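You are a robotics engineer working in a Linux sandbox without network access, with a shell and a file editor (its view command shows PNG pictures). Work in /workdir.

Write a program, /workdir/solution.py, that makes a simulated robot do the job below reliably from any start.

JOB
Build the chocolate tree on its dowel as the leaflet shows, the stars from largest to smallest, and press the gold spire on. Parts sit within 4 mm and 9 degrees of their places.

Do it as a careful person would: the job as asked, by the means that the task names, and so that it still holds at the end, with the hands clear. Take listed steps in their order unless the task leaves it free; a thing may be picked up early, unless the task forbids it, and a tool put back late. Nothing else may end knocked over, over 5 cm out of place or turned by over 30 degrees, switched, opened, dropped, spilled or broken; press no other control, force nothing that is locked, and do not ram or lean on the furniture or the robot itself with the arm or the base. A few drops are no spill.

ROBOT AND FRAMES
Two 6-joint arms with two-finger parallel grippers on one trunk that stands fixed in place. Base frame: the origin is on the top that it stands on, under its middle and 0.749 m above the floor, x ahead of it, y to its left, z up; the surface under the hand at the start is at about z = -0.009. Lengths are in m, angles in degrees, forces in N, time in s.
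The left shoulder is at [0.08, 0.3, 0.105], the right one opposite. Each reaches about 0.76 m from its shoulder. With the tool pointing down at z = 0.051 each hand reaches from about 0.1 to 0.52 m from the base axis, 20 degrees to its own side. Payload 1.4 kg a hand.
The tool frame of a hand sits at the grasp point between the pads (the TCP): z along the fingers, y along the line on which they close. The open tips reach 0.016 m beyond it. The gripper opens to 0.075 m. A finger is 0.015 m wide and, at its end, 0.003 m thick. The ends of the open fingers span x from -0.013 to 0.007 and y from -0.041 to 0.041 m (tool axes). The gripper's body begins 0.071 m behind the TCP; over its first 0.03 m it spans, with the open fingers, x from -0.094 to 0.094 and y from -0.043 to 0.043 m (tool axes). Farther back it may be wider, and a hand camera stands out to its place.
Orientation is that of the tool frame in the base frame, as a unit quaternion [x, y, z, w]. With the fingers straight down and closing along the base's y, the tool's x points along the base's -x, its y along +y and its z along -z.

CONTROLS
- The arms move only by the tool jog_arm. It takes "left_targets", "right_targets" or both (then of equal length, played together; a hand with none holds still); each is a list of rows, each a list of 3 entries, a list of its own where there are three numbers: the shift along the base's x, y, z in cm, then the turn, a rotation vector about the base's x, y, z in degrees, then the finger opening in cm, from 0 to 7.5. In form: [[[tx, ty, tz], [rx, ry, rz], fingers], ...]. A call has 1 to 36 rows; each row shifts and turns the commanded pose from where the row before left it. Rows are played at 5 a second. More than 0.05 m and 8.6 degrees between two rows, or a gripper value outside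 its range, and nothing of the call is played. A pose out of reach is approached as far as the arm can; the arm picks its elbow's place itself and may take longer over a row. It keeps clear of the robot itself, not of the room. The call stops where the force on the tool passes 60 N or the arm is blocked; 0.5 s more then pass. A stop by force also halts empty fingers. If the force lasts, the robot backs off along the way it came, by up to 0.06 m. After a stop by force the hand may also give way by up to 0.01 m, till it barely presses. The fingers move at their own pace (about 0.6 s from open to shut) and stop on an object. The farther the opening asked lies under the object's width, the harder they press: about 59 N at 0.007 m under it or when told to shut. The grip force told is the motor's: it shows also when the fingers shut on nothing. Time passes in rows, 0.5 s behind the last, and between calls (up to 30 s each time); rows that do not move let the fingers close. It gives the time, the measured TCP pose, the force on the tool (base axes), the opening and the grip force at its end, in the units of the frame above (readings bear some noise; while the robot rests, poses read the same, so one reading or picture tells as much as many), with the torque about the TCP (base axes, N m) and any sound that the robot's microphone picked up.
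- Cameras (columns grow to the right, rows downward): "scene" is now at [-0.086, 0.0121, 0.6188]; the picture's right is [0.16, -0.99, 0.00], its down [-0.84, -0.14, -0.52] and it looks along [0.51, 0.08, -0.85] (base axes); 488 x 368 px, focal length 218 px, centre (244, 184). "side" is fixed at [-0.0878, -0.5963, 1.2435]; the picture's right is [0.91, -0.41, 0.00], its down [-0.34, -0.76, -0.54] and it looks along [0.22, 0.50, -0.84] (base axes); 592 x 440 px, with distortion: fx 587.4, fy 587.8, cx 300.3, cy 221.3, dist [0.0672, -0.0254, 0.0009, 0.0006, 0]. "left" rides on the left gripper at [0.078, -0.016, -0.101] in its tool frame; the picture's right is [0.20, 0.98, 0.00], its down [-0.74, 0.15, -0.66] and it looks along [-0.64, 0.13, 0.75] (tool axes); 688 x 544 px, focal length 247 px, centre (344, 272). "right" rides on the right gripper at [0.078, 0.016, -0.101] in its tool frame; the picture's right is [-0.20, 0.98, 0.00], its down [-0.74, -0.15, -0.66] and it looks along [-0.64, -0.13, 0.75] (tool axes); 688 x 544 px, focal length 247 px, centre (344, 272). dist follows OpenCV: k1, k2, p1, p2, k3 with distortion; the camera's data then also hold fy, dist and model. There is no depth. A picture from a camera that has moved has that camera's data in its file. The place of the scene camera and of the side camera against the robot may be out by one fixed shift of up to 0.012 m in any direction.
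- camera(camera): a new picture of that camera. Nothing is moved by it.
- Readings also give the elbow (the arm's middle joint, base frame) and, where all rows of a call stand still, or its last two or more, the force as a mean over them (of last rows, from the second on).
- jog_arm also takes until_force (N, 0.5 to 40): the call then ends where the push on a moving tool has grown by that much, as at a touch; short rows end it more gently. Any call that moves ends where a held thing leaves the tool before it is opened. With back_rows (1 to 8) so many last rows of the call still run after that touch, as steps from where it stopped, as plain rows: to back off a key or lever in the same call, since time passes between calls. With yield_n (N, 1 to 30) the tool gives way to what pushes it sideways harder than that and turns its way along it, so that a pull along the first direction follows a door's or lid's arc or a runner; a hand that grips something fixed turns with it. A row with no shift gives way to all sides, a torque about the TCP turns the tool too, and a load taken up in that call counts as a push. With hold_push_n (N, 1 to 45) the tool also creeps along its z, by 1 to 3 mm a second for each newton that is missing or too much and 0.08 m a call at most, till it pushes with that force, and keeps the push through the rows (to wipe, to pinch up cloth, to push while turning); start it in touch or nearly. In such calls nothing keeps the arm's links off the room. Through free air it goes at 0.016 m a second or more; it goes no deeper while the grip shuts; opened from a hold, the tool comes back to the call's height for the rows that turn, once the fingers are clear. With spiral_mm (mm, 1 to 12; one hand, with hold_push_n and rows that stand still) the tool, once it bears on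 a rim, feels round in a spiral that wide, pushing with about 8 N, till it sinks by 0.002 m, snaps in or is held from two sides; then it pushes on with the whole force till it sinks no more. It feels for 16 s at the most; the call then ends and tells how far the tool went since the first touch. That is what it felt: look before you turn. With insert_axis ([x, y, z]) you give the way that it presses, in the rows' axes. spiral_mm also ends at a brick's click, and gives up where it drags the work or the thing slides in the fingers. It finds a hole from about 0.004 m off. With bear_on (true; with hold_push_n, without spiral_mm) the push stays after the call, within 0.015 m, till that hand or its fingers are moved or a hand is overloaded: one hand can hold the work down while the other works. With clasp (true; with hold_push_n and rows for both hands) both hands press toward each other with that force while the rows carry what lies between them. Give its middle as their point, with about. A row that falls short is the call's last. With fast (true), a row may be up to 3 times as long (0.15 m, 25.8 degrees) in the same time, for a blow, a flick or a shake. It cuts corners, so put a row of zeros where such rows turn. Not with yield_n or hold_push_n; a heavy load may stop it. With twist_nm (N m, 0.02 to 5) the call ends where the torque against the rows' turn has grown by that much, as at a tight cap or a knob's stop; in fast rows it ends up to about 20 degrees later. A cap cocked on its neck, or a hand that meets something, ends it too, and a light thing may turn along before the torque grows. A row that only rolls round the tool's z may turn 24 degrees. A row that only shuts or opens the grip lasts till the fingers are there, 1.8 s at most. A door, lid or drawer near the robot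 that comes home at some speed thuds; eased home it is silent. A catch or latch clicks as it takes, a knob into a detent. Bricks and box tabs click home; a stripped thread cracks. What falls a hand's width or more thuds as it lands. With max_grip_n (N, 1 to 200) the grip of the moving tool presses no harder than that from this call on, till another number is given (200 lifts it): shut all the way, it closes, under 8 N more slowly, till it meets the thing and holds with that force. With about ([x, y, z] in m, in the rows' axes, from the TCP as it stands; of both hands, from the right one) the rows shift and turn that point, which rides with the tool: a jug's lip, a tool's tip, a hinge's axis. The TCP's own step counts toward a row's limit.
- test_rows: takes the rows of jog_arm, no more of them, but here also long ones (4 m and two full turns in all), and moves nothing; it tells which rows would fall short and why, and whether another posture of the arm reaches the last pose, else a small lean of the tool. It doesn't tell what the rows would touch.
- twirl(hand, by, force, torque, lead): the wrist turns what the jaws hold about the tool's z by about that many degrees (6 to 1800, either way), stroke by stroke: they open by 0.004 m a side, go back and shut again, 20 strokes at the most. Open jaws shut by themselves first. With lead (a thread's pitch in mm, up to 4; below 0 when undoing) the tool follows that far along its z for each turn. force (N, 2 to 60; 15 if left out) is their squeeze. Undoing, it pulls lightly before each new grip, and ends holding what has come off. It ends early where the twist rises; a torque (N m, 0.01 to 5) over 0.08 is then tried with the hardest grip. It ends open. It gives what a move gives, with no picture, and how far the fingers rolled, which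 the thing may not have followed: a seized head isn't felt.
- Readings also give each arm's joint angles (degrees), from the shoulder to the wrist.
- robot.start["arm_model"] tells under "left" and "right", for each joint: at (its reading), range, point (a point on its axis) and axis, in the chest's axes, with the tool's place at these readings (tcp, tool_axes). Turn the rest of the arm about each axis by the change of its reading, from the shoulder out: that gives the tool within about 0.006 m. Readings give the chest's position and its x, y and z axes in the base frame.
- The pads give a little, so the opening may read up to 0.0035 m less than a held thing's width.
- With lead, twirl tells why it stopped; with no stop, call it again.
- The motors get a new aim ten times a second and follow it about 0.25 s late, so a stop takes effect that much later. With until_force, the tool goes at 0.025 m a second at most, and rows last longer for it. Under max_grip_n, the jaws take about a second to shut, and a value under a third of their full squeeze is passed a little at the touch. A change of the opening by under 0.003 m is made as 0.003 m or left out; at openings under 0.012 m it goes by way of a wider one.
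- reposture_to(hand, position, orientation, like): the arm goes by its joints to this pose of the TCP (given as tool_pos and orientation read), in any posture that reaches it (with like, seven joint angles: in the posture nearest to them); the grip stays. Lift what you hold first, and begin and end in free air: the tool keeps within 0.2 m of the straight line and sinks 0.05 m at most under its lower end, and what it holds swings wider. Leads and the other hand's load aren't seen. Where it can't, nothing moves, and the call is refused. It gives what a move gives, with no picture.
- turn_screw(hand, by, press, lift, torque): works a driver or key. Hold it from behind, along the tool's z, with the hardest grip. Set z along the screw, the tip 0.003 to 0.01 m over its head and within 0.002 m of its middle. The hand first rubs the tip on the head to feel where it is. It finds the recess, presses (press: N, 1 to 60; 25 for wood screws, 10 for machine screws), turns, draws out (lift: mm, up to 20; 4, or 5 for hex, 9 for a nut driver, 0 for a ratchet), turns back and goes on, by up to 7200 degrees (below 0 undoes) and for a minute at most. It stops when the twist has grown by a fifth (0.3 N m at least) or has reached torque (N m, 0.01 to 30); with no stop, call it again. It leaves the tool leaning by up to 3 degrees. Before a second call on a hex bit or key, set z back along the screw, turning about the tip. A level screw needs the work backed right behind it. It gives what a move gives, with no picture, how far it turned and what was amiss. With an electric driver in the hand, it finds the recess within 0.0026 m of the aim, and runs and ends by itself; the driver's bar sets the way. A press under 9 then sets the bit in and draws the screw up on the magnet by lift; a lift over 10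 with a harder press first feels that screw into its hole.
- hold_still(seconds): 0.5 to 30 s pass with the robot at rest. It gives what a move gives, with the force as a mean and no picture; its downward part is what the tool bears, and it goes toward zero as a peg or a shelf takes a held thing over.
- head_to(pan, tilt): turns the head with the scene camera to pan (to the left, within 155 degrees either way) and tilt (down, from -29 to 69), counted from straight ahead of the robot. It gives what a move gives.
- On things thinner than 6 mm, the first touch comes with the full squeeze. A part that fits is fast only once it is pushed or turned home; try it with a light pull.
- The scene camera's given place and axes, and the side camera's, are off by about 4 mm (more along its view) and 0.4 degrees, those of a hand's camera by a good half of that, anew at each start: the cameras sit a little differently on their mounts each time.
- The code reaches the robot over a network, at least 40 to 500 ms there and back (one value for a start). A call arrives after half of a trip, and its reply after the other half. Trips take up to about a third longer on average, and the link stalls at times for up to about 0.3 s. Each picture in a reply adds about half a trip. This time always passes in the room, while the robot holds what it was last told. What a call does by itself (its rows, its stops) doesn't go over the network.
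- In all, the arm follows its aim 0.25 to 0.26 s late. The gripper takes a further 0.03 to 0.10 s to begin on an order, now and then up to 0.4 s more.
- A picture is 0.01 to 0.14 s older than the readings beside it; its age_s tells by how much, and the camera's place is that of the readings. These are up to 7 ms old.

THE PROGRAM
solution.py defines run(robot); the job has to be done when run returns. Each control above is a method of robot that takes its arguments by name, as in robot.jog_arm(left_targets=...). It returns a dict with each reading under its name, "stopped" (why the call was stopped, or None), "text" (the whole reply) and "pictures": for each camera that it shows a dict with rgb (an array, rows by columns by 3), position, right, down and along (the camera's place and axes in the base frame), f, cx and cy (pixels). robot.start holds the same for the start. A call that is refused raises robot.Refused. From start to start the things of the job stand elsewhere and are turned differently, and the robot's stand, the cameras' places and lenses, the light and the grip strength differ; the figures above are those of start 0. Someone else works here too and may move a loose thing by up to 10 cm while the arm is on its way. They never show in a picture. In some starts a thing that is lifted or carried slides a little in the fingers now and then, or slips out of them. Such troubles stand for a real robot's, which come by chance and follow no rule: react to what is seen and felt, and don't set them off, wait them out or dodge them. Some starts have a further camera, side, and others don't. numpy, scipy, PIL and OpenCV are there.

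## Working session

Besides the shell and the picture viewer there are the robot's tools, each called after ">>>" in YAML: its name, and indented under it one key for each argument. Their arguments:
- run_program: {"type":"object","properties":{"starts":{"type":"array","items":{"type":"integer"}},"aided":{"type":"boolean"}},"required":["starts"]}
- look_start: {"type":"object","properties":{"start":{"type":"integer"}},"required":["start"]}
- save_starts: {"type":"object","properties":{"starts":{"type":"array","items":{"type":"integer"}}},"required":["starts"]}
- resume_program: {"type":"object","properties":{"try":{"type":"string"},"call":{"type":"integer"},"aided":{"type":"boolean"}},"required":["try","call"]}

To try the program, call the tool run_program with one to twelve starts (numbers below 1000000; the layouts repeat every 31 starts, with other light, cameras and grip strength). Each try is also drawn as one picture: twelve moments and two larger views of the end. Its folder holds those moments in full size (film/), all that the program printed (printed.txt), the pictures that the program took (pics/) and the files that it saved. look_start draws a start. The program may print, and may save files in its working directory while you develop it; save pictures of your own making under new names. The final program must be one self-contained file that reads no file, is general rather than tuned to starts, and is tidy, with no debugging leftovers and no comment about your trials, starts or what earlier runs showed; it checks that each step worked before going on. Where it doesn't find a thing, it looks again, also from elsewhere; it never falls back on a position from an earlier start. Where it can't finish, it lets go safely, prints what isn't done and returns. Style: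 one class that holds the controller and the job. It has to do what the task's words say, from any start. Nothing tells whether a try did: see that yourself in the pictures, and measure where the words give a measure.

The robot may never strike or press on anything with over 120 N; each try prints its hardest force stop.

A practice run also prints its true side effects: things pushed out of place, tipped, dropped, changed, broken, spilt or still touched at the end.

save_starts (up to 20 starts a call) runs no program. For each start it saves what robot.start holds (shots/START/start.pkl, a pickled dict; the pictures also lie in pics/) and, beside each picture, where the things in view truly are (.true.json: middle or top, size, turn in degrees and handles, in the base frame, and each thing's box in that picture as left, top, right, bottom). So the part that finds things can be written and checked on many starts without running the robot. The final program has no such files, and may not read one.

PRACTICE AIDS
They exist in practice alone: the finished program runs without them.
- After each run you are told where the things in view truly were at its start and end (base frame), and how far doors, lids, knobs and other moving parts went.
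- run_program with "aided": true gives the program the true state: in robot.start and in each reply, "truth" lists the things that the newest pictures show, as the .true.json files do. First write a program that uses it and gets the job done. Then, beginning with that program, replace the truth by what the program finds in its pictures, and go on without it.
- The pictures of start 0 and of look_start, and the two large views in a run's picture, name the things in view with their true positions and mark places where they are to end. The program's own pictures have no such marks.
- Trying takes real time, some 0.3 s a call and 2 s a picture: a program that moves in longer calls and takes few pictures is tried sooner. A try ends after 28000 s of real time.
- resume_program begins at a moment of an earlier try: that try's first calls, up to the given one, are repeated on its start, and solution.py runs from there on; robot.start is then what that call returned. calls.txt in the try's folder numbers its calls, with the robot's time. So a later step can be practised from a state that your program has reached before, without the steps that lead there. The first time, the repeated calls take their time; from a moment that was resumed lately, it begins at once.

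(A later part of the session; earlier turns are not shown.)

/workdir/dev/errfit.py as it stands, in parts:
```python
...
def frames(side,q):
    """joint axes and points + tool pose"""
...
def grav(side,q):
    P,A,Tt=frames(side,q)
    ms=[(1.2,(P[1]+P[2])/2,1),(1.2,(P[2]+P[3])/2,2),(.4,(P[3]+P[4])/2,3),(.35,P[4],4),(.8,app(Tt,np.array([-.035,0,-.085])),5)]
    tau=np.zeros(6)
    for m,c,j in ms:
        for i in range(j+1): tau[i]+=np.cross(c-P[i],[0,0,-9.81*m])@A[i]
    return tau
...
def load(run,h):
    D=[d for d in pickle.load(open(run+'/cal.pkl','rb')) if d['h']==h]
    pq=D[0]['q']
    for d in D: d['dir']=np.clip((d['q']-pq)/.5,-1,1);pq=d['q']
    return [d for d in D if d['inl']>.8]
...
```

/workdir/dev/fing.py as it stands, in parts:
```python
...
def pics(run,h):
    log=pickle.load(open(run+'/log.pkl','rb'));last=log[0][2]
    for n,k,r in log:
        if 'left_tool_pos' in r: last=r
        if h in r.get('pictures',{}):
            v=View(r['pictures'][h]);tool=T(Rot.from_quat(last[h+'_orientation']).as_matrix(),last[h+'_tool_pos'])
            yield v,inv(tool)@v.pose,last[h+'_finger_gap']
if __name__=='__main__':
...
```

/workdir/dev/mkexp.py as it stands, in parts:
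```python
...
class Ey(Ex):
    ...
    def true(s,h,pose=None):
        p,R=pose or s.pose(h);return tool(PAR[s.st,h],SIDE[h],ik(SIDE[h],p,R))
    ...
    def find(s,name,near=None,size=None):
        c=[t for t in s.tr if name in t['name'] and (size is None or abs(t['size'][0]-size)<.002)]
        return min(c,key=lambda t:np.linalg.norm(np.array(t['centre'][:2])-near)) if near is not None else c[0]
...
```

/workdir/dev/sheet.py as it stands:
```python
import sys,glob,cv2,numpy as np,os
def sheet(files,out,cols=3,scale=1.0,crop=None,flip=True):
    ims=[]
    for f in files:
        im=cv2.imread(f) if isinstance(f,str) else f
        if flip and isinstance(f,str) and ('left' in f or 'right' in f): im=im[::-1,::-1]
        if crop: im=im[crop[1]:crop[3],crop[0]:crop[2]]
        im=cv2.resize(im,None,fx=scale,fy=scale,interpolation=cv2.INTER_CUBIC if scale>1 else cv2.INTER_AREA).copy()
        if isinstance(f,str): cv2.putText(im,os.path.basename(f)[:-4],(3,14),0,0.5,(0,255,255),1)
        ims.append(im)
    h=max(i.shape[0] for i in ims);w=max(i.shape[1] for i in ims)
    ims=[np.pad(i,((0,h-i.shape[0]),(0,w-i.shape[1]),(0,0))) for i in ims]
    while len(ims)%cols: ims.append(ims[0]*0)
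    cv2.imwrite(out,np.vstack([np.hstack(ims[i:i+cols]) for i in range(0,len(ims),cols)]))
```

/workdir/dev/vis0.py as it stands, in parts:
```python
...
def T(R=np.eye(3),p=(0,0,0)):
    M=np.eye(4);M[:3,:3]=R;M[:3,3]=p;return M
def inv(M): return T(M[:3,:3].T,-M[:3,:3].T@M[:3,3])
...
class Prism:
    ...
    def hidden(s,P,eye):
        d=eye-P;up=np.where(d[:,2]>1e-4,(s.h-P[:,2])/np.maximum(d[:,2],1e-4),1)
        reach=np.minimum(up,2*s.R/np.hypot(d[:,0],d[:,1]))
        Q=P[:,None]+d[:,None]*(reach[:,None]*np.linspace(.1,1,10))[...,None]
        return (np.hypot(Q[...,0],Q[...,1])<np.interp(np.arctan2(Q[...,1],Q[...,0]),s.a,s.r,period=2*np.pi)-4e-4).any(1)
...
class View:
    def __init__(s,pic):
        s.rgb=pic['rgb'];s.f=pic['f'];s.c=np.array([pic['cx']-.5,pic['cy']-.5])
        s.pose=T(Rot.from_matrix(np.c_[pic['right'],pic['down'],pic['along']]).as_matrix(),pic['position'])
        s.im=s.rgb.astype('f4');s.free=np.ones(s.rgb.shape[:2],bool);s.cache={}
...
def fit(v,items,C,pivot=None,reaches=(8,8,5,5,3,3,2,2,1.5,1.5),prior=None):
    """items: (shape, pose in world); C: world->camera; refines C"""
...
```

```bash
mkdir -p /workdir/src && cd /workdir && cat > src/a_head.py <<'E'
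"""Builds the chocolate tree on its dowel and presses the spire on.

One Kalman filter holds the errors of both arms and of the cameras together with the pose of
every thing. It is fed by fitting the outlines of the things to the edges in each picture.
Lengths are in m and angles in radians, unless a name or a comment says otherwise.
"""
from functools import lru_cache
from types import SimpleNamespace as Record

import cv2
import numpy as np
from scipy import ndimage
from scipy.spatial import ConvexHull
from scipy.spatial.transform import Rotation

MM = 1e-3
DEG = np.pi / 180
UP = np.array([0.0, 0.0, 1.0])

# The parts, as the leaflet orders them. A star is given by the radii of its tips and notches.
STARS = {"star 1": (66, 28.8), "star 2": (58, 26.8), "star 3": (50, 24.8),
         "star 4": (43, 22.8), "star 5": (36, 20.8), "star 6": (29, 18.8)}
ORDER = ["trunk", "star 1", "ring", "star 2", "ring", "star 3", "ring", "star 4", "ring",
         "star 5", "ring", "star 6", "spire"]
FOOT_TOP = 24 * MM
DOWEL_TOP = 206 * MM

# The arms: joint ranges, joint stiffness in N m / rad and the TCP as seen from the wrist.
JOINT_LOW = np.array([-148, -88, 2, -88, 2, -118]) * DEG
JOINT_HIGH = np.array([173, 118, 175, 88, 178, 118]) * DEG
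STIFFNESS = np.array([370.0, 370.0, 400.0, 17.0, 17.0, 17.0])
UPPER_ARM, FOREARM, WRIST_LINK, ELBOW_BEND = 0.264, 0.25224, 0.0741, 13.76 * DEG
WRIST_TO_TCP = np.array([0.044, 0.0, 0.1663])
MAX_GAP = 75 * MM


# ---------------------------------------------------------------- poses

def vec(x, y, z):
    return np.stack(np.broadcast_arrays(x, y, z), -1).astype(float)


def norm(v):
    return np.linalg.norm(v, axis=-1)


def frame(place=(0, 0, 0), axes=np.eye(3)):
    """Homogeneous poses; like all helpers here it takes one item or a batch."""
    place = np.asarray(place, float)
    pose = np.zeros(np.broadcast_shapes(place.shape[:-1], axes.shape[:-2]) + (4, 4))
    pose[..., :3, :3], pose[..., :3, 3], pose[..., 3, 3] = axes, place, 1
    return pose


def turn(v):
    return Rotation.from_rotvec(np.reshape(v, (-1, 3))).as_matrix().reshape(np.shape(v) + (3,))


def turn_vector(axes):
    return Rotation.from_matrix(axes.reshape(-1, 3, 3)).as_rotvec().reshape(axes.shape[:-1])


def to_pose(step):
    return frame(step[..., :3], turn(step[..., 3:]))


def to_step(pose):
    return np.concatenate([pose[..., :3, 3], turn_vector(pose[..., :3, :3])], -1)


def inverse(pose):
    return np.linalg.inv(pose)


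def apply(pose, points):
    return points @ np.swapaxes(pose[..., :3, :3], -1, -2) + pose[..., None, :3, 3]


def moved(pose, by):
    return frame(pose[..., :3, 3] + by, pose[..., :3, :3])


def bearing(heading):
    return vec(np.cos(heading), np.sin(heading), 0)


def heading_of(v):
    return np.arctan2(v[..., 1], v[..., 0])


def wrap(angle, period=2 * np.pi):
    return (angle + period / 2) % period - period / 2


def attitude(heading, tilt):
    """Tool axes with a level grip line; tilt 0 points down, 90 degrees along the heading."""
    ahead, tilt = bearing(heading), np.asarray(tilt, float)[..., None]
    z = np.sin(tilt) * ahead - np.cos(tilt) * UP
    x = -np.cos(tilt) * ahead - np.sin(tilt) * UP
    return np.stack([x, np.cross(z, x), z], -1)


# ---------------------------------------------------------------- arm kinematics

def arm_base(side):
    return np.array([0.06, 0.3 * side, 0.105])


def arm_chain(side, q):
    """Points on the six joint axes, the axes and the tool pose; side is 1 on the left."""
    out = bearing(-side * q[..., 0])
    across = np.cross(UP, out)

    def link(pitch):
        return np.sin(pitch)[..., None] * out + np.cos(pitch)[..., None] * UP

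    pitch = q[..., 1:4].sum(-1)
    swing, roll = side * (q[..., 4:5] - np.pi / 2), -side * q[..., 5:6]
    shoulder = arm_base(side) + 0.02 * out
    elbow = shoulder + UPPER_ARM * link(q[..., 1])
    forearm = elbow + FOREARM * link(q[..., 1] + q[..., 2] - ELBOW_BEND)
    wrist = forearm + WRIST_LINK * link(pitch)
    z = np.cos(swing) * link(pitch) + np.sin(swing) * across
    hinge = link(pitch + np.pi / 2)
    x = np.cos(roll) * hinge + np.sin(roll) * np.cross(z, hinge)
    axes = np.stack([x, np.cross(z, x), z], -1)
    points = np.stack([shoulder - 0.02 * out, shoulder, elbow, forearm, wrist, wrist], -2)
    spins = np.stack([0 * out - side * UP, across, across, across, side * hinge, -side * z], -2)
    return points, spins, frame(wrist + axes @ WRIST_TO_TCP, axes)


def arm_joints(side, tool):
    """Joint angles for tool poses; a pose too far away gives a straight elbow, out of range."""
    wrist = tool[..., :3, 3] - tool[..., :3, :3] @ WRIST_TO_TCP - arm_base(side)
    heading = heading_of(wrist)
    out, x, z = bearing(heading), tool[..., :3, 0], tool[..., :3, 2]
    pitch = np.arctan2((z * out).sum(-1), z[..., 2]) % (2 * np.pi)
    r = norm(wrist[..., :2]) - 0.02 - WRIST_LINK * np.sin(pitch)
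    h = wrist[..., 2] - WRIST_LINK * np.cos(pitch)
    cosine = (r * r + h * h - UPPER_ARM ** 2 - FOREARM ** 2) / (2 * UPPER_ARM * FOREARM)
    bend = np.arccos(np.clip(cosine, -1, 1))
    lift = np.arctan2(r, h) - np.arctan2(FOREARM * np.sin(bend), UPPER_ARM + FOREARM * np.cos(bend))
    swing = np.arcsin(np.clip((z * np.cross(UP, out)).sum(-1), -1, 1))
    hinge = np.cos(pitch)[..., None] * out - np.sin(pitch)[..., None] * UP
    roll = np.arctan2((x * np.cross(z, hinge)).sum(-1), (x * hinge).sum(-1))
    return np.stack([-side * heading, lift, bend + ELBOW_BEND, pitch - lift - bend - ELBOW_BEND,
                     np.pi / 2 + side * swing, -side * roll], -1)


def joint_room(q):
    """How far joint angles are from the ends of their ranges and from a stretched elbow."""
    return np.minimum(np.minimum(q - JOINT_LOW, JOINT_HIGH - q).min(-1),
                      (q[..., 2] - ELBOW_BEND - 12 * DEG) / 2)


def weight_torques(side, q):
    points, spins, tool = arm_chain(side, q)
    middles = (points[..., 1:5, :] + points[..., 2:, :]) / 2
    hand = apply(tool, np.array([[-0.035, 0.0, -0.085]]))
    masses = np.concatenate([middles[..., :1, :], middles, hand], -2)
    weights = 9.81 * np.triu(np.tile([0, 1.2, 1.2, 0.4, 0.35, 0.8], (6, 1)))
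    levers = weights @ masses - weights.sum(1)[:, None] * points
    return (np.cross(levers, -UP) * spins).sum(-1)


# ---------------------------------------------------------------- shapes

def convex(points):
    points = np.reshape(points, (-1, 3))
    planes = np.unique(ConvexHull(points).equations.round(6), axis=0)
    centre = (points.min(0) + points.max(0)) / 2
    return Record(planes=planes, centre=centre, radius=norm(points - centre).max())


def box(xs, ys, zs):
    return convex(np.array([(x, y, z) for x in xs for y in ys for z in zs]) * MM)


def edge_line(a, b, face, other, spacing, sharp=True):
    """Samples of a straight edge: place, run, the normals of its two faces, and sharpness."""
    count = max(1, round(norm(b - a) / spacing))
    places = a + np.outer((np.arange(count) + 0.5) / count, b - a)
    return np.c_[places, np.tile(np.r_[(b - a) / count, face, other, sharp], (count, 1))]


def lathe(profile, cuts, spacing=0.7 * MM):
    """A turned shape from (radius, height) corners in mm; cuts part it into convex pieces."""
    profile = np.array(profile, float) * MM
    runs = np.diff(profile, axis=0)
    normals = runs[:, ::-1] * [1, -1] / norm(runs)[:, None]
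    edges = []
    for (r, z), a, b in zip(profile[1:], normals, normals[1:]):
        count = int(np.clip(2 * np.pi * r / spacing, 8, 240))
        out = bearing(np.arange(count) * 2 * np.pi / count)
        edges.append(np.c_[r * out + z * UP, np.cross(UP, out) * 2 * np.pi * r / count,
                           a[0] * out + a[1] * UP, b[0] * out + b[1] * UP,
                           np.full(count, a @ b < 0.6)])
    flanks = [edge_line(vec(a[0], 0, a[1]), vec(b[0], 0, b[1]), vec(n[0], 0, n[1]), UP, spacing)
              for a, b, n in zip(profile, profile[1:], normals) if n[0] > 0.1]
    around = bearing(np.arange(16) * np.pi / 8)
    pieces = [convex([r * around + z * UP for r, z in profile[a:b + 1]]) for a, b in cuts]
    return Record(edges=np.vstack(edges), flanks=np.vstack(flanks), pieces=pieces,
                  radius=profile[:, 0].max(), height=profile[:, 1].max())


def bead(radius, height):
    return lathe([(4.5, 1), (4.5, 0), (radius, 0), (radius, height), (4.5, height), (4.5, height - 1)],
                 [(2, 3)])


def star(tip, notch):
    point = np.array([[tip, -2.3, 0], [tip, 2.3, 0], [notch * 0.866, notch * 0.5, 0]]) * MM
    corners = np.vstack([point @ turn(UP * k * np.pi / 3).T for k in range(6)])
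    nexts = np.roll(corners, -1, 0)
    faces = np.cross(nexts - corners, UP) / norm(nexts - corners)[:, None]
    top = 12 * MM * UP
    edges = [bead(14, 12).edges]
    edges[0] = edges[0][norm(edges[0][:, :2]) < 5 * MM]
    for lift, flat in ((0 * top, -UP), (top, UP)):
        edges += [edge_line(a + lift, b + lift, n, flat, MM) for a, b, n in zip(corners, nexts, faces)]
    edges += [edge_line(a, a + top, n, m, MM, False)
              for a, n, m in zip(corners, faces, np.roll(faces, 1, 0))]
    bars = [corners[(np.array([-1, 0, 1, 2, 8, 9, 10, 11]) + 3 * k) % 18] for k in range(3)]
    return Record(edges=np.vstack(edges), flanks=None, radius=tip * MM, height=12 * MM,
                  pieces=[convex([bar, bar + top]) for bar in bars])


def leaflet(lean=11 * DEG):
    """A standing card; the origin is under the middle of its face, which looks along -y."""
    rise, face = vec(0, np.sin(lean), np.cos(lean)), vec(0, -np.cos(lean), np.sin(lean))
    lines = [((-210, h), (210, h)) for h in (0, 268)] + [((u, 0), (u, 268)) for u in (-210, 210)]
    edges = [edge_line(*[(vec(u, 0, 0) + h * rise) * MM for u, h in ends], face, face, 4 * MM)
             for ends in lines]
    body = [vec(u, 0, 0) + p for u in (-0.21, 0.21) for p in (0 * UP, 0.27 * rise, vec(0, 0.19, 0))]
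    return Record(edges=np.vstack(edges), flanks=None, pieces=[convex(body)], radius=0.21, height=0.265)


@lru_cache(64)
def gripper(gap_mm):
    """The fingers' outline as the hand camera sees it, the hand's solids, and balls that fill it."""
    rim = np.array([(6.3, 19.3, -40.7), (6.2, 7.6, -12.5), (6.3, 2.7, 14.8), (5.8, 0.1, 14.2),
                    (-4.4, 0, 14.4), (-17.3, 0.1, 0.3), (-53.3, 2.6, -39.2)])
    sections = [(14.8, -4.5, 2.7), (-12.5, -29, 7.6), (-41, -55, 19.5), (-71, -90, 26)]
    finger = ([(x, 1.2, 13, 2.5) for x in (-3, 4)] + [(x, 2, 6, 3) for x in (-9, -3, 3.5)]
              + [(x, 3, -3, 4.5) for x in (-16, -7, 2)] + [(x, 4, -14, 6.5) for x in (-24, -12, 0)]
              + [(x, 6, -27, 9) for x in (-34, -18, -2)] + [(x, 9, -42, 12) for x in (-46, -25, -4)]
              + [(x, 11, -58, 14) for x in (-60, -32, -6)])
    balls = [(x, y, -86, 19) for x in (-78, -44, -10) for y in (-32, 0, 32)]
    balls += [(-44, 0, -115, 34), (-44, 0, -145, 36), (5, 0, -115, 22), (45, 0, -115, 22)]
    balls += [(x, y, z, 13) for x, z in ((83, -106), (91, -115)) for y in (-26, -9, 9, 26)]
    pieces = [box((-94, 8), (-50, 50), (-105, -66)), box((-76, -12), (-32, 32), (-200, -100))]
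    edges, facing = [], vec(0.6, 0, -0.8)
    for side in (1, -1):
        def place(points):
            return (np.array(points, float) + [0, gap_mm / 2, 0]) * [1, side, 1] * MM

        edges += [edge_line(a, b, facing, facing, MM) for a, b in zip(place(rim), place(rim)[1:])]
        rings = [place([(x, y, z) for x in (back, 6.3) for y in (0, thick)]) for z, back, thick in sections]
        pieces += [convex(pair) for pair in zip(rings, rings[1:])]
        balls += [(x, side * (y + gap_mm / 2), z, r) for x, y, z, r in finger]
    return Record(edges=np.vstack(edges), flanks=None, pieces=pieces, balls=np.array(balls) * MM)


SHAPES = {name: star(*radii) for name, radii in STARS.items()}
SHAPES["trunk"] = bead(18.8, 26)
SHAPES["ring"] = bead(14, 14)
SHAPES["leaflet"] = leaflet()
SHAPES["foot"] = lathe([(1, 0), (75, 0), (75, 21), (72, 24), (4, 24), (4, 203), (2.5, 206), (0.1, 206)],
                       [(1, 3), (4, 6)])
SHAPES["spire"] = lathe([(5.5, 1), (5.5, 0), (12.5, 0), (12.5, 22), (8.5, 23), (11.7, 26.8), (13.5, 31),
                         (13.5, 36), (11.7, 40.2), (8.5, 44), (5, 46), (0.5, 68)], [(2, 3), (4, 10), (10, 11)])


def shape_edges(shape, eye):
    """The edges of a shape that face an eye: places, runs, and the outward side of silhouettes."""
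    place, run, a, b = (shape.edges[:, i:i + 3] for i in (0, 3, 6, 9))
    front_a, front_b = (((eye - place) * n).sum(1) > 0 for n in (a, b))
    rim = front_a != front_b
    keep = rim | (front_a & (shape.edges[:, 12] > 0))
    found = [np.c_[place, run, (a + b) * rim[:, None]][keep]]
    if shape.flanks is not None:
        r, z, dr, dz, nr, nz = shape.flanks[:, [0, 2, 3, 5, 6, 8]].T[..., None]
        cosine = ((r - nz / nr * (eye[2] - z)) / max(norm(eye[:2]), MM))[:, 0]
        for side in (1, -1):
            out = bearing(heading_of(eye) + side * np.arccos(np.clip(cosine, -1, 1)))
            found.append(np.c_[r * out + z * UP, dr * out + dz * UP, nr * out + nz * UP][abs(cosine) < 1])
    found = np.vstack(found)
    return found[:, :3], found[:, 3:6], found[:, 6:]


def passes_within(points, eye, centres, radii):
    """For each point and ball, whether the ray from the point to the eye meets the ball."""
    rays, centres = points - eye, centres - eye
    along, length = rays @ centres.T, (rays * rays).sum(1)[:, None]
    t = np.clip(along / length, 0, 1)
    return (centres * centres).sum(1) - 2 * t * along + t * t * length < radii ** 2


def screened(pieces, points, eye, grow):
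    """Whether convex pieces, grown by a margin, stand between points and the eye."""
    near = passes_within(points, eye, np.array([p.centre for p in pieces]),
                         np.array([p.radius + 2 * grow for p in pieces]))
    hit = np.zeros(len(points), bool)
    for k in np.flatnonzero(near.any(0)):
        normals, offsets = pieces[k].planes[:, :3], pieces[k].planes[:, 3] - grow
        a, b = points[near[:, k]] @ normals.T + offsets, normals @ eye + offsets
        t = a / (a - b + 1e-12)
        enter = np.where(a > 0, np.where(b > 0, 2, t), 0).max(1)
        hit[near[:, k]] |= enter < np.where(b > 0, t, 1).min(1)
    return hit


# ---------------------------------------------------------------- pictures

def picture_pose(picture):
    axes = np.c_[picture["right"], picture["down"], picture["along"]]
    return frame(picture["position"], Rotation.from_matrix(axes).as_matrix())


def pixels(view, points):
    return points[..., :2] / np.maximum(points[..., 2:], MM) * view.focal + view.centre


def in_picture(view, uv, border=3):
    return ((uv > border) & (uv < view.size - 1 - border)).all(-1)


def sample(image, uv):
    uv = np.asarray(uv, np.float32)
    return cv2.remap(image, uv[..., 0], uv[..., 1], cv2.INTER_LINEAR)


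def edge_field(image, full):
    """The doubled direction of the colour gradient, of unit length from a contrast of full on."""
    gx, gy = cv2.Sobel(image, -1, 1, 0, scale=0.125), cv2.Sobel(image, -1, 0, 1, scale=0.125)
    xx, xy, yy = (gx * gx).sum(2), (gx * gy).sum(2), (gy * gy).sum(2)
    power = xx + yy + 1e-6
    return np.dstack([xx - yy, 2 * xy]) * (np.minimum(np.sqrt(power) / full, 1) / power)[..., None]


def agreement(field, uv, normals):
    """From -1 to 1: how well the picture's edges at uv run across the normals."""
    doubled = np.c_[normals[:, 0] ** 2 - normals[:, 1] ** 2, 2 * normals[:, 0] * normals[:, 1]]
    return (sample(field, uv) * doubled).sum(-1)


def nearest_edges(view, uv, normals, reach):
    """Along each normal, the way to the best edge, its contrast, and +1 if it gets brighter."""
    ts = np.arange(-reach - 1, reach + 1.01, 0.5)
    line = uv[:, None] + normals[:, None] * ts[:, None]
    beside = (normals[:, ::-1] * [1, -1])[:, None]
    colours = sum(sample(view.image, line + k * beside) for k in (-0.8, 0, 0.8)) / 3
    change = colours[:, 2:] - colours[:, :-2]
    slope, ts = norm(change), ts[1:-1]
    peak = (slope[:, 1:-1] >= slope[:, 2:]) & (slope[:, 1:-1] > slope[:, :-2])
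    merit = peak * np.sqrt(slope[:, 1:-1]) * np.exp(-0.8 * (ts[1:-1] / reach) ** 2)
    i, j = np.arange(len(uv)), merit.argmax(1) + 1
    a, b, c = slope[i, j - 1], slope[i, j], slope[i, j + 1]
    way = ts[j] + 0.25 * np.clip((a - c) / np.minimum(a - 2 * b + c, -1e-6), -2, 2)
    return way, b * (merit.max(1) > 0), np.tanh(change[i, j].sum(-1) / 20)


def trace(view, shape, pose, hidden=None, spacing=2.5):
    """The visible outline of a shape posed in the camera's frame, a sample every few pixels."""
    eye = inverse(pose)[:3, 3]
    place, run, outward = shape_edges(shape, eye)
    seen = apply(pose, place)
    uv = pixels(view, seen)
    along = pixels(view, apply(pose, place + run)) - uv
    length = norm(along) * (in_picture(view, uv) & (seen[:, 2] > 0.02))
    spacing = max(spacing, length.sum() * spacing / 1000)
    keep = np.flatnonzero(np.diff(np.floor(np.cumsum(length) / spacing), prepend=0) > 0)
    if shape.pieces:
        keep = keep[~screened(shape.pieces, place[keep], eye, -0.25 * MM)]
    total = len(keep)
    if hidden and total:
        keep = keep[~hidden(seen[keep])]
    place, seen = place[keep], seen[keep]
    normals = along[keep, ::-1] * [1, -1] / length[keep, None]
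    pull = np.c_[normals, -(normals * seen[:, :2]).sum(1) / seen[:, 2]] * view.focal / seen[:, 2:]
    pull = pull @ pose[:3, :3]
    outward = np.sign((pull * outward[keep]).sum(1))
    weight = np.where(outward == 0, 0.4, np.where(place[:, 2] < 1e-6, 0.6, 1.0))
    return Record(place=place, uv=uv[keep], normals=normals, outward=outward, weight=weight,
                  slopes=np.c_[pull, np.cross(place, pull)], shown=len(keep) / max(total, 1))


def sweep(view, outline, pose, spread, rng, most=8000):
    """The step from a pose, within its spread, that lays an outline best on the picture's edges."""
    values, vectors = np.linalg.eigh(spread)
    root = vectors * np.sqrt(np.maximum(values, 0))
    _, sizes, ways = np.linalg.svd(outline.slopes @ root / len(outline.uv) ** 0.5, full_matrices=False)
    ways, sizes = ways[sizes > 0.5] @ root.T, sizes[sizes > 0.5]
    if not len(sizes):
        return np.zeros(6)
    some = slice(None, None, len(outline.uv) // 70 + 1)
    weight = outline.weight[some] / outline.weight[some].sum()
    count = int(min(most, np.prod(1 + 4 * sizes)))
    tries = rng.uniform(-3.3, 3.3, (count, len(sizes)))
    tries[0] = 0
    for field, scatter in ((view.wide_field, 2.0), (view.field, 0.8), (view.field, None)):
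        uv = pixels(view, apply(pose @ to_pose(tries @ ways), outline.place[some]))
        score = agreement(field, uv, outline.normals[some]) @ weight - 0.006 * (tries ** 2).sum(1)
        best = tries[np.argsort(-score)[:max(4, count // 100)]]
        if scatter:
            near = np.repeat(best, 15, 0)
            tries = np.vstack([best, near + rng.normal(size=near.shape) * np.minimum(scatter / sizes, 0.7)])
    return best[0] @ ways


def fit_outline(view, shape, pose, spread, step, hidden=None):
    """Refines a step from a pose on the edges; gives what they tell of it, and how well they fit."""
    for reach in (3.5, 2.5, 2.0, 1.5):
        outline = trace(view, shape, pose @ to_pose(step), hidden)
        if len(outline.uv) < 8:
            return None
        way, contrast, brighter = nearest_edges(view, outline.uv, outline.normals, reach)
        found = outline.uv + outline.normals * way[:, None]
        clean = np.clip(agreement(view.fine_field, found[None], outline.normals)[0] / 0.7, 0, 1)
        # Errors that all edges share: a shift of the picture, a swollen outline, blooming light.
        shared = np.c_[0.12 * outline.normals, 0.2 * outline.outward, 0.25 * brighter]
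        slopes, target, miss = np.c_[outline.slopes, shared], way + outline.slopes @ step, way
        for scale in (0.8 * reach, 0.5 * reach, 0.4 * reach):
            weight = outline.weight * clean * np.minimum(contrast / 10, 1) / (1 + (miss / scale) ** 2) ** 2
            weighted = slopes.T * weight / 0.5 ** 2
            both, pulls = weighted @ slopes, weighted @ target
            loose = np.linalg.inv(both[6:, 6:] + np.eye(4))
            info = both[:6, :6] - both[:6, 6:] @ loose @ both[6:, :6]
            pull = pulls[:6] - both[:6, 6:] @ loose @ pulls[6:]
            lever = np.linalg.solve(np.eye(6) + info @ spread, pull)
            step = spread @ lever
            miss = target - slopes @ np.r_[step, loose @ (pulls[6:] - both[6:, :6] @ step)]
    quality = np.average(clean * (contrast > 0) * np.exp(-(miss / 0.9) ** 4), weights=outline.weight ** 1.5)
    return Record(step=step, info=info, pull=pull, surprise=lever @ step, quality=quality,
                  outline=outline, miss=miss, weight=weight)
E
cat > dev/t1.py <<'E'
import sys,pickle;sys.path[:0]=['src','dev']
from a_head import *
import base,errfit,time
np.set_printoptions(precision=3,suppress=True,linewidth=200)
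rng=np.random.default_rng(0)
for side in(1,-1):
    q=np.array([20,20,80,40,70,30.])+rng.normal(size=(3,6))*10
    P,A,Tt=arm_chain(side,q*DEG);P0,A0,T0=errfit.frames(side,q[1])
    print(abs(P[1]-P0).max(),abs(A[1]-A0).max(),abs(Tt[1]-T0).max(),abs(arm_joints(side,Tt)/DEG-q).max(),abs(weight_torques(side,q*DEG)[1]-errfit.grav(side,q[1])).max())
P=pickle.load(open('dev/params.pkl','rb'))
for k,p in P.items(): print(k,'dir',p['dir']/DEG,'comp',p['comp']/DEG,'cpos',p['cpos']*1e3,'off',p['off']/DEG,'b',p['bpos']*1e3,p['brot']/DEG)
E
python dev/t1.py
```

```text
6.938893903907228e-18 0.0 0.0 2.842170943040401e-14 2.706168622523819e-16
0.0 1.1102230246251565e-16 1.1102230246251565e-16 3.552713678800501e-14 8.881784197001252e-16
('8', 'left') dir [-0.123 -0.026 -0.012  0.    -0.025 -0.024] comp [ 0.046  0.033  0.409 -0.865  0.015] cpos [ 1.661 -3.148  3.772] off [ 1.22   0.318  0.862  0.267  3.465 -2.275] b [ 6.265 -4.459  3.452] [-0.238 -0.971]
('8', 'right') dir [-0.154 -0.003 -0.003  0.003 -0.035 -0.017] comp [ 0.036  0.083  0.222 -0.257 -0.004] cpos [-1.024 -0.308 -2.382] off [ 0.109  0.618 -0.506  2.767 -0.732 -1.776] b [12.08  -1.008 -2.137] [ 0.003 -0.818]
('4', 'left') dir [-0.13  -0.032  0.006  0.007 -0.062 -0.05 ] comp [ 0.043  0.061  0.32  -0.662  0.007] cpos [ 3.474  0.925 -4.03 ] off [-0.126  0.465 -0.204  2.198 -0.605 -2.958] b [ 8.701 -0.713 -0.638] [ 0.24  -0.815]
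('4', 'right') dir [-0.132  0.003 -0.006  0.018 -0.056 -0.044] comp [ 0.043 -0.003  0.399 -0.154 -0.019] cpos [0.928 2.889 1.091] off [-0.369  0.366  0.325  0.856 -1.258 -2.224] b [ 4.726  0.839 -2.243] [-0.011 -1.075]
('11', 'left') dir [-0.119 -0.034 -0.023 -0.002 -0.042 -0.081] comp [ 0.052 -0.141  0.466 -0.547  0.023] cpos [ 1.457  3.435 -1.347] off [-0.187 -0.552  1.403  2.76  -1.68   3.001] b [12.67   5.29  -4.634] [ 0.13  -0.546]
('25', 'right') dir [-0.119 -0.004  0.014 -0.018 -0.029 -0.116] comp [ 0.027  0.003  0.126 -0.292  0.004] cpos [1.993 2.312 3.445] off [ 0.31   0.119  0.519  0.992  1.259 -4.605] b [ 4.85   4.282 -3.501] [ 0.155 -0.942]
```

```bash
cd /workdir && cat > src/b_mind.py <<'E'


def tint_map(view, uv, valid):
    """For a grid on the table: how much lighter, redder and yellower each cell is than the top."""
    logs = np.log(sample(view.image, uv) + 8)
    sparse, known = logs[::8, ::8], valid[::8, ::8]
    sparse = np.where(known[..., None], sparse, np.median(sparse[known], 0))
    plain = cv2.resize(ndimage.median_filter(sparse, (15, 15, 1)), valid.shape[::-1])
    r, g, b = np.moveaxis(logs - plain, -1, 0)
    return np.dstack([(r + g + b) / 3, r - g, g - b])


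def blobs(tint, valid):
    """The middles (row, column) and inner radii, in cells, of patches that aren't bare table."""
    light, red, yellow = np.moveaxis(cv2.GaussianBlur(tint, (0, 0), 1.0), -1, 0)
    warm = red + yellow
    found = []
    for mask in ((light < -0.3) | (warm > 0.2), (warm > 0.07) & (light > -0.2), (light > 0.13) & (warm > 0.02)):
        mask = cv2.morphologyEx((mask & valid).astype(np.uint8), cv2.MORPH_CLOSE, np.ones((3, 3)))
        mask = ndimage.binary_fill_holes(mask).astype(np.uint8)
        depth = cv2.GaussianBlur(cv2.distanceTransform(mask, cv2.DIST_L2, 5), (0, 0), 1.0)
        peaks = np.argwhere((depth > 2.8) & (depth >= ndimage.maximum_filter(depth, 9)) & valid)
        for cell in sorted(map(tuple, peaks), key=lambda c: -depth[c]):
            if all(np.hypot(*np.subtract(cell, c)) > max(4, r) for c, r in found):
                found.append((cell, depth[cell]))
    return found


def lying(name, place, yaw):
    """The pose of a thing on the table, by the place under its middle."""
    if name != "spire":
        return frame(place, turn(UP * yaw))
    axes = turn(UP * yaw) @ turn(vec(0, 88 * DEG, 0))
    return frame(place + 13.5 * MM * UP - 33.5 * MM * axes[:, 2], axes)


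def middle(name, pose):
    return apply(pose, UP[None] * SHAPES[name].height / 2)[..., 0, :]


def looseness(shift, yaw, lift=0.2 * MM, tilt=0.2 * DEG):
    return np.array([shift, shift, lift, tilt, tilt, yaw])


class ChocolateTree:
    """The controller and the job."""

    CELL = 2 * MM
    GRID = vec(*np.meshgrid(np.arange(-0.06, 0.78, CELL), np.arange(-0.75, 0.75, CELL), indexing="ij"), 0)

    def __init__(self, robot):
        self.robot = robot
        self.rng = np.random.default_rng(1)
        self.state, self.cov = np.zeros(0), np.zeros((0, 0))
        self.table = self.unknowns([7 * MM], -4 * MM)
        self.head_shift = self.unknowns([5 * MM] * 3)
        self.head_mount = self.unknowns([3 * MM, 3 * MM, 5 * MM] + [0.4 * DEG] * 3)
        self.head_drift = self.unknowns([0.5 * MM] * 3 + [0.06 * DEG] * 3)
        self.arms = {name: self.new_arm(name, side) for name, side in (("left", 1), ("right", -1))}
        self.foot, self.leaflet = self.new_thing("foot"), self.new_thing("leaflet")
        self.parts = [self.new_thing(name) for name in ORDER]
        self.things = [self.foot, self.leaflet] + self.parts
        self.stack = []
        self.stand = [box((-58, 58), (-58, 58), (-20, 50)),
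                      convex([vec(x + dx, y, z) for x, z in ((0, 0), (-0.14, 0.45))
                              for dx in (-0.025, 0.025) for y in (-0.025, 0.025)])]
        self.stand += [box((18, 102), (y - 103, y + 103), (-20, 16)) for y in (-300, 300)]
        self.surveyed = np.zeros(self.GRID[::10, ::10].shape[:2], bool)
        self.territory = [vec(x, y, 0) for x in (0.0, 0.45) for y in (-0.4, 0.4)]
        self.note(robot.start)

    # ------------------------------------------------------------ the filter

    def unknowns(self, sigmas, means=0.0):
        """Adds values to the filter; gives their slots."""
        slots = slice(len(self.state), len(self.state) + len(sigmas))
        self.state = np.r_[self.state, np.zeros(len(sigmas)) + means]
        self.cov = np.pad(self.cov, (0, len(sigmas)))
        self.cov[slots, slots] = np.diag(np.square(sigmas))
        return Record(at=slots, sigmas=np.array(sigmas))

    def new_arm(self, name, side):
        start = self.robot.start
        read = frame(start[name + "_tool_pos"], Rotation.from_quat(start[name + "_orientation"]).as_matrix())
        q = arm_joints(side, read)
        return Record(
            name=name, side=side, q=q, aim=q, slack=np.zeros(6), opening=MAX_GAP, views=[],
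            camera=inverse(read) @ picture_pose(start["pictures"][name]),
            base=self.unknowns([6 * MM, 5 * MM, 4 * MM, 0.3 * DEG, 0.4 * DEG, 0], [8 * MM, 0, 0, 0, -0.8 * DEG, 0]),
            zero=self.unknowns(np.array([1, 0.8, 1.2, 2, 2.5, 3]) * DEG, np.array([0, 0, 0, 1, 0, 0]) * DEG),
            sag=self.unknowns(np.array([0, 0.04, 0.08, 0.2, 0.3, 0.05]) * DEG,
                              np.array([0, 0.04, 0.03, 0.3, -0.4, 0]) * DEG),
            play=self.unknowns(np.full(6, 0.025 * DEG), np.array([0.13, 0.02, 0, 0, 0.04, 0.05]) * DEG),
            drift=self.unknowns(np.array([0.06, 0.05, 0.06, 0.12, 0.12, 0.12]) * DEG),
            mount=self.unknowns([2.8 * MM] * 3 + [0.3 * DEG] * 3))

    def new_thing(self, name):
        """Its holder is None until it is found, then the table, an arm or the foot."""
        return Record(name=name, shape=SHAPES[name], error=self.unknowns(np.zeros(6)), holder=None,
                      rest=np.eye(4), misses=0, sightings=0)

    def fade(self, values, kept):
        """Lets passing errors be drawn anew, but for a share that is kept."""
        self.state[values.at] *= kept
        self.cov[values.at] *= kept
        self.cov[:, values.at] *= kept
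        self.cov[values.at, values.at] += np.diag(values.sigmas ** 2 * (1 - kept ** 2))

    def loosen(self, thing, sigmas):
        self.cov[thing.error.at, thing.error.at] += np.diag(np.square(sigmas))

    def assign(self, thing, holder, rest, sigmas):
        """Starts a thing afresh at a pose in its holder's frame."""
        thing.holder, thing.rest, thing.misses = holder, rest, 0
        self.fade(thing.error, 0)
        self.loosen(thing, sigmas)

    def linearise(self, pose_of):
        """A pose that depends on the state, and how its own step changes with the state."""
        poses = pose_of(self.state + np.vstack([0 * self.state, 1e-6 * np.eye(len(self.state))]))
        return poses[0], to_step(inverse(poses[0]) @ poses[1:]).T / 1e-6

    def absorb(self, slopes, info, pull, floor):
        """The Kalman update for a measured step, given in information form."""
        cross = self.cov @ slopes.T
        gain = cross @ np.linalg.inv(np.eye(6) + info @ (slopes @ cross + floor))
        self.state += gain @ pull
        self.cov -= gain @ info @ cross.T
        self.cov = (self.cov + self.cov.T) / 2

    # ------------------------------------------------------------ where things truly are

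    def mounting(self, arm, state):
        return frame(arm_base(arm.side)) @ to_pose(state[..., arm.base.at]) @ frame(-arm_base(arm.side))

    def joint_errors(self, arm, q, state):
        return (state[..., arm.zero.at] + state[..., arm.sag.at] * weight_torques(arm.side, q)
                - state[..., arm.play.at] * arm.slack + state[..., arm.drift.at])

    def tool(self, arm, state=None, q=None):
        """The true pose of a tool, now or at other joint readings."""
        state, q = self.state if state is None else state, arm.q if q is None else q
        return self.mounting(arm, state) @ arm_chain(arm.side, q + self.joint_errors(arm, q, state))[2]

    def solve(self, arm, tool):
        """The joint readings at which a tool truly has a pose."""
        q = arm_joints(arm.side, inverse(self.mounting(arm, self.state)) @ tool)
        return q - self.joint_errors(arm, q - self.state[arm.zero.at], self.state)

    def level(self):
        return self.state[self.table.at][0]

    def held_pose(self, thing, state=None):
        """The pose of a thing in its holder's frame."""
        error = (self.state if state is None else state)[..., thing.error.at]
        return frame(thing.rest[:3, 3] + error[..., :3], turn(error[..., 3:]) @ thing.rest[:3, :3])

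    def pose(self, thing, state=None):
        state = self.state if state is None else state
        if thing.holder is self.table:
            carrier = frame(state[..., self.table.at] * UP)
        elif thing.holder is self.foot:
            carrier = self.pose(self.foot, state)
        else:
            carrier = self.tool(thing.holder, state)
        return carrier @ self.held_pose(thing, state)

    def eye(self, view, state):
        if view.arm is None:
            error = state[..., self.head_mount.at] + state[..., self.head_drift.at]
            return frame(state[..., self.head_shift.at]) @ view.pose @ to_pose(error)
        return self.tool(view.arm, state) @ view.arm.camera @ to_pose(state[..., view.arm.mount.at])

    def known(self):
        return [thing for thing in self.things if thing.holder is not None]

    def link_balls(self, arm, q):
        """Balls that fill an arm from its base to its wrist, and their radii."""
        points = arm_chain(arm.side, q + self.state[arm.zero.at])[0]
        stations = np.r_[0, np.linspace(1, 2, 7), np.linspace(2, 3, 7)[1:], 3.5, 4]
        blend = np.maximum(0, 1 - abs(stations[:, None] - np.arange(6)))
        radii = np.array([52, 48, 42, 42, 42, 42, 48, 52, 50, 42, 40, 40, 42, 45, 42, 40]) * MM
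        return apply(self.mounting(arm, self.state), blend @ points), radii

    # ------------------------------------------------------------ seeing

    def note(self, reply):
        self.reply = reply
        for name, arm in self.arms.items():
            axes = Rotation.from_quat(reply[name + "_orientation"]).as_matrix()
            self.follow(arm, frame(reply[name + "_tool_pos"], axes))
            arm.gap = reply[name + "_finger_gap"]

    def follow(self, arm, read):
        q = arm_joints(arm.side, read)
        way = norm(q - arm.q)
        if way > 0.3 * DEG:
            self.fade(arm.drift, 0.9 * np.exp(-way / (30 * DEG)))
        arm.slack = np.clip(arm.slack + (q - arm.q) / (0.2 * DEG), -1, 1)
        arm.q = q

    def view_of(self, picture, arm):
        pose = picture_pose(picture)
        if arm:
            self.follow(arm, pose @ inverse(arm.camera))
        else:
            self.fade(self.head_drift, 0)
        raw = picture["rgb"].astype(np.float32)
        image = cv2.GaussianBlur(raw, (0, 0), 0.7)
        view = Record(arm=arm, pose=pose, image=image, focal=picture["f"], size=np.array(raw.shape[1::-1]),
                      centre=np.array([picture["cx"], picture["cy"]]) - 0.5, fits={},
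                      fine_field=edge_field(image, 5), field=edge_field(cv2.GaussianBlur(raw, (0, 0), 1.2), 7))
        if arm:
            uv = np.stack(np.meshgrid(*[np.arange(2, n, 4) for n in view.size]), -1)
            rays = vec(*np.moveaxis((uv - view.centre) / view.focal, -1, 0), 1).reshape(-1, 3)
            camera = arm.camera @ to_pose(self.state[arm.mount.at])
            hand = screened(self.hand(arm).pieces, apply(camera, rays), camera[:3, 3], 2 * MM)
            view.field *= cv2.resize(1 - hand.reshape(uv.shape[:2]).astype(np.float32), view.size)[..., None]
        view.wide_field = cv2.GaussianBlur(view.field, (0, 0), 1.5)
        return view

    @staticmethod
    def hand(arm):
        return gripper(round(arm.gap / MM * 5) / 5)

    def occlusion(self, view, state, but=None):
        """A test for points in the camera's frame: does the robot or a known thing hide them?"""
        eye = self.eye(view, state)
        solids = [(t.shape.pieces, self.pose(t, state)) for t in self.known() if t is not but]
        solids += [(self.hand(arm).pieces, self.tool(arm, state)) for arm in self.arms.values()]
        solids = [(pieces, inverse(pose) @ eye) for pieces, pose in solids + [(self.stand, np.eye(4))]]
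        centres, radii = map(np.concatenate, zip(*[self.link_balls(a, a.q) for a in self.arms.values()]))

        def hidden(points):
            hit = passes_within(apply(eye, points), eye[:3, 3], centres, radii).any(1)
            for pieces, local in solids:
                grow = min(2 * norm(local[:3, 3]) / view.focal, 5 * MM)
                hit |= screened(pieces, apply(local, points), local[:3, 3], grow)
            return hit

        return hidden

    def match(self, view, thing, slack=np.zeros(6)):
        """Fits a thing where the filter expects it, with more slack in its pose if so asked."""
        pose, slopes = self.linearise(lambda x: inverse(self.eye(view, x)) @ self.pose(thing, x))
        own = slopes[:, thing.error.at] * slack
        spread = slopes @ self.cov @ slopes.T + own @ own.T
        hidden = self.occlusion(view, self.state, thing)
        outline = trace(view, thing.shape, pose, hidden)
        if len(outline.uv) < 8:
            return None
        step = sweep(view, outline, pose, spread, self.rng)
        guess = self.state + self.cov @ slopes.T @ np.linalg.solve(spread + 1e-10 * np.eye(6), step)
        fit = fit_outline(view, thing.shape, pose, spread, step, self.occlusion(view, guess, thing))
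        if fit:
            fit.slopes, fit.slack = slopes, slack
            fit.doubt = np.sqrt(((outline.slopes @ spread) * outline.slopes).sum(1).mean()) * pose[2, 3] / view.focal
        return fit

    def accept(self, view, thing, fit):
        self.loosen(thing, fit.slack)
        bent = np.repeat([0.05 * MM + 0.06 * norm(fit.step[:3]), 0.03 * DEG + 0.06 * norm(fit.step[3:])], 3)
        self.absorb(fit.slopes, fit.info, fit.pull, np.diag(bent ** 2))
        thing.misses, thing.sightings = 0, thing.sightings + 1
        view.fits[id(thing)] = fit

    def track(self, view, thing):
        """Updates the filter with a thing in a picture; counts a miss if it should be seen and isn't."""
        fit = self.match(view, thing)
        if fit is None:
            return
        needed = 0.5 + 2 / len(fit.outline.uv) + min(0.1, 15 * fit.doubt) + 0.1 * (1 - fit.outline.shown)
        if fit.doubt > 8 * MM and thing.shape.radius < 25 * MM:
            return
        if fit.quality > needed and fit.surprise < 25:
            return self.accept(view, thing, fit)
        if fit.doubt > 4 * MM or fit.outline.shown < 0.4 or len(fit.outline.uv) < 14:
            return
        if thing.holder is self.table:
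            slack = looseness(5 * MM, 6 * DEG, 0, 0)
        elif thing.holder is self.foot:
            slack = looseness(0.3 * MM, 8 * DEG, MM, DEG)
        else:
            slack = np.array([2.5 * MM, 0.5 * MM, 2.5 * MM, 2 * DEG, 6 * DEG, 2 * DEG])
        loose = self.match(view, thing, slack)
        if loose and loose.quality > max(needed + 0.1, fit.quality + 0.1 * (fit.surprise < 25)):
            self.accept(view, thing, loose)
        elif fit.quality < 0.4 and fit.outline.shown > 0.6:
            thing.misses += 1

    def calibrate_mount(self, view):
        """Fits the open fingers, which tells how the hand camera sits."""
        arm = view.arm
        pose, slopes = self.linearise(lambda x: inverse(arm.camera @ to_pose(x[..., arm.mount.at])))
        shape = Record(edges=self.hand(arm).edges, flanks=None, pieces=[])
        spread = slopes @ self.cov @ slopes.T
        field = edge_field(cv2.GaussianBlur(view.image, (0, 0), 1.0), 7)
        bare = Record(**{**vars(view), "field": field, "wide_field": cv2.GaussianBlur(field, (0, 0), 1.5)})
        fit = fit_outline(view, shape, pose, spread, sweep(bare, trace(view, shape, pose), pose, spread, self.rng))
        if fit and fit.quality > 0.6:
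            self.absorb(slopes, fit.info, fit.pull, np.diag([0.4 * MM] * 3 + [0.2 * DEG] * 3) ** 2)
        return fit

    def study(self, view, first=()):
        """Follows every known thing in a picture, those most easily told apart first."""
        eye = self.eye(view, self.state)

        def prominence(thing):
            way = middle(thing.name, self.pose(thing)) - eye[:3, 3]
            return min(thing.shape.radius, 0.05) / norm(way) * (0.3 - way[2] / norm(way))

        for thing in sorted(self.known(), key=prominence, reverse=True):
            if thing is not self.leaflet and (thing in first or prominence(thing) * view.focal > 3):
                self.track(view, thing)
        for thing in self.known():
            if thing.holder is self.table and thing.misses > min(thing.sightings - 1, 1):
                self.forget(thing)

    def forget(self, thing):
        thing.holder, thing.sightings = None, 0
        self.surveyed[:] = False

    def identify(self, view, place, radius, tint, hidden):
        """The best fitting kind of thing for a patch on the table: its quality, name and pose."""
        light, red, yellow = tint
        names = ["foot"] * (radius > 40 * MM and red > 0.04)
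        if radius < 45 * MM and light < -0.15 and red + yellow > 0.02:
            names += [name for name, (_, notch) in STARS.items() if 0.5 < radius / (notch * MM) < 1.6] + ["trunk"]
        names += ["ring"] * (radius < 24 * MM and light > -0.3 and red + yellow < 0.45)
        names += ["spire"] * (radius < 24 * MM and yellow > 0.1)
        camera = inverse(self.eye(view, self.state)) @ frame(self.level() * UP)
        trials = []
        for name in names:
            yaws = np.arange(0, 60, 10) if name in STARS else np.arange(0, 360, 15) if name == "spire" else [0]
            scatter = {"foot": 10, "spire": 6}.get(name, 3.5) * MM
            shifts = vec(*np.meshgrid(*[np.linspace(-3, 3, 9 if scatter < 5 * MM else 15) * scatter] * 2), 0)
            shifts = shifts.reshape(-1, 3)
            for yaw in yaws:
                pose = camera @ lying(name, place, yaw * DEG)
                outline = trace(view, SHAPES[name], pose, spacing=3.0)
                if len(outline.uv) > 5:
                    uv = pixels(view, apply(pose, outline.place) + (shifts @ camera[:3, :3].T)[:, None])
                    score = agreement(view.field, uv, outline.normals) @ outline.weight / outline.weight.sum()
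                    trials.append((score.max(), name, lying(name, place + shifts[score.argmax()], yaw * DEG)))
        best = (0, None, None)
        for score, name, rest in sorted(trials, key=lambda trial: -trial[0])[:5]:
            if score < 0.3:
                break
            ways = np.kron(np.eye(2), rest[:3, :3].T) * looseness(3 * MM, 8 * DEG, MM, 0)
            fit = fit_outline(view, SHAPES[name], camera @ rest, ways @ ways.T, np.zeros(6), hidden)
            if fit and fit.outline.shown > 0.6:
                rest = rest @ to_pose(fit.step)
                yaw = heading_of(rest[:3, 2 if name == "spire" else 0])
                merit = fit.quality - 0.3 * np.average(np.minimum(abs(fit.miss), 1), weights=fit.outline.weight)
                if merit > best[0]:
                    best = (merit, name, lying(name, middle(name, rest) * [1, 1, 0], yaw))
        return best

    def discover(self, view):
        """Looks over the table in a picture for the things that aren't known."""
        eye = self.eye(view, self.state)
        cells = apply(inverse(eye), self.GRID + (self.level() + 8 * MM) * UP)
        uv, far = pixels(view, cells), norm(cells)
        steep = eye[2, 3] / far
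        valid = in_picture(view, uv) & (steep > 0.42) & (cells[..., 2] > 0.03) & (far < 4.6 * MM * view.focal)
        hidden = self.occlusion(view, self.state)
        free = valid[::2, ::2].copy()
        free[free] = ~hidden(cells[::2, ::2][free])
        valid &= np.kron(free, np.ones((2, 2), bool))[:len(valid), :valid.shape[1]]
        if valid[::8, ::8].sum() < 20:
            return []
        plain = ndimage.minimum_filter(valid, 15) & (far < 1.8 * MM * view.focal) & (steep > 0.55)
        self.surveyed |= plain[::10, ::10]
        tint = tint_map(view, uv, valid)
        finds = []
        for (i, j), radius in blobs(tint, valid):
            patch = tint[max(i - 4, 0):i + 5, max(j - 4, 0):j + 5].reshape(-1, 3)
            finds.append(self.identify(view, self.GRID[i, j], radius * self.CELL, np.median(patch, 0), hidden)
                         + (self.GRID[i, j], radius, np.median(patch, 0)))
        for merit, name, rest, *_ in sorted(finds, key=lambda find: -find[0]):
            thing = next((t for t in self.things if t.name == name and t.holder is None), None)
            if merit > 0.5 and thing and self.vacant(name, rest):
                self.assign(thing, self.table, rest, looseness(6 * MM, 8 * DEG * (name in STARS or name == "spire")))
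                fit = self.match(view, thing)
                if fit and fit.quality > 0.55:
                    self.accept(view, thing, fit)
                    self.territory.append(rest[:3, 3])
                else:
                    thing.holder = None
        return finds

    def vacant(self, name, rest):
        """Whether no known part or foot lies where a thing would."""
        return all(norm((middle(name, rest) - middle(t.name, self.pose(t)))[:2])
                   > 0.55 * (SHAPES[name].radius + t.shape.radius)
                   for t in self.known() if t.holder is self.table and t is not self.leaflet)
E
cat > dev/common.py <<'E'
import sys,pickle,json,glob,time,types,os
sys.path[:0]=['/workdir/dev']
import numpy as np,cv2
np.set_printoptions(precision=3,suppress=True,linewidth=200)
def source(): return ''.join(open(f).read() for f in sorted(glob.glob('/workdir/src/*.py')))
open('/tmp/prog.py','w').write(source());sys.path.insert(0,'/tmp')
import prog
from prog import *
from sheet import sheet
def tname(t):
    n=t['name']
    if 'star' in n: return 'star %d'%(1+int(np.argmin([abs(s[0]*2e-3-t['size'][0]) for s in STARS.values()])))
    return n.split()[-1]
def alltruth(st):
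    Tt={}
    for f in glob.glob(f'/workdir/shots/{st%31}/pics/*.true.json'):
        for t in json.load(open(f))['things']: Tt[(t['name'],tuple(t['centre']))]=t
    return list(Tt.values())
def true_rest(t):
    n=tname(t);c=np.array([*t['centre'][:2],0]);y=t['yaw']*DEG
    if n=='leaflet': return frame(c,turn(UP*y))@frame((0,-.0965,0))
    return lying(n,c,y+np.pi*(n=='spire'))
def overlay(J,view,things=None,z=1,box=None):
    im=((np.clip(view.image[:,:,::-1]/255.,0,1))**.8*255).astype('u1');h,w=im.shape[:2];box=box or (0,0,w,h)
    im=cv2.resize(im[box[1]:box[3],box[0]:box[2]],None,fx=z,fy=z,interpolation=cv2.INTER_CUBIC)
    for t in things or J.known():
        o=trace(view,t.shape,inverse(J.eye(view,J.state))@J.pose(t),J.occlusion(view,J.state,t))
        for u in (o.uv-box[:2]+.5)*z-.5: cv2.circle(im,tuple(int(round(a)) for a in u),1 if z>1.5 else 0,(0,255,0) if id(t) in view.fits else (0,0,255),-1)
    return im[::-1,::-1].copy() if view.arm else im
E
cat > dev/t2.py <<'E'
from common import *
ims=[];sts=[int(a) for a in sys.argv[1:]] or range(31)
for st in sts:
    start=pickle.load(open(f'/workdir/shots/{st}/start.pkl','rb'));tr=alltruth(st)
    J=ChocolateTree(Record(start=start));t0=time.time()
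    for t in tr:
        if tname(t)=='leaflet': J.assign(J.leaflet,J.table,true_rest(t),np.zeros(6))
    v=J.view_of(start['pictures']['scene'],None);finds=J.discover(v);dt=time.time()-t0
    hid=J.occlusion(v,J.state);J0=ChocolateTree(Record(start=start));hid=J0.occlusion(v,J0.state);o=[];used=set()
    for t in tr:
        n=tname(t)
        if n=='leaflet': continue
        ol=trace(v,SHAPES[n],inverse(J.eye(v,J.state))@frame(J.level()*UP)@true_rest(t),hid)
        near=[(k,f) for k,f in enumerate(finds) if norm((middle(f[1],f[2]) if f[1] else f[3])[:2]-t['centre'][:2])<.025];used|={k for k,f in near}
        b=max([f for k,f in near],key=lambda f:f[0]) if near else None
        if ol.shown>.8 and len(ol.uv)>6 and (b is None or b[1]!=n or b[0]<.5): o.append(f"MISS {n} {t['centre'][:2]} "+('noblob' if b is None else '%s %.2f r%.0f %s'%(b[1],b[0],b[4]*2,b[5].round(2))))
    for k,f in enumerate(finds):
        if k not in used and f[0]>.45: o.append('FALSE %s %.2f %s %s'%(f[1],f[0],f[3][:2],f[5].round(2)))
    print(st,'%.1fs'%dt,len(finds),'known',len(J.known())-1,'|'.join(o))
    ims.append(overlay(J,v,z=1.6))
sheet(ims[:4],'/workdir/v/a.png',2)
E
python dev/t2.py
```

```text
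Traceback (most recent call last):
  File "/workdir/dev/t2.py", line 8, in <module>
    v=J.view_of(start['pictures']['scene'],None);finds=J.discover(v);dt=time.time()-t0
                                                       ~~~~~~~~~~^^^
  File "/tmp/prog.py", line 813, in discover
    finds.append(self.identify(view, self.GRID[i, j], radius * self.CELL, np.median(patch, 0), hidden)
                 ~~~~~~~~~~~~~^^^^^^^^^^^^^^^^^^^^^^^^^^^^^^^^^^^^^^^^^^^^^^^^^^^^^^^^^^^^^^^^^^^^^^^^
  File "/tmp/prog.py", line 761, in identify
    names = ["foot"] * (radius > 40 * MM and red > 0.04)
            ~~~~~~~~~^~~~~~~~~~~~~~~~~~~~~~~~~~~~~~~~~~~
TypeError: can't multiply sequence by non-int of type 'numpy.bool'
```

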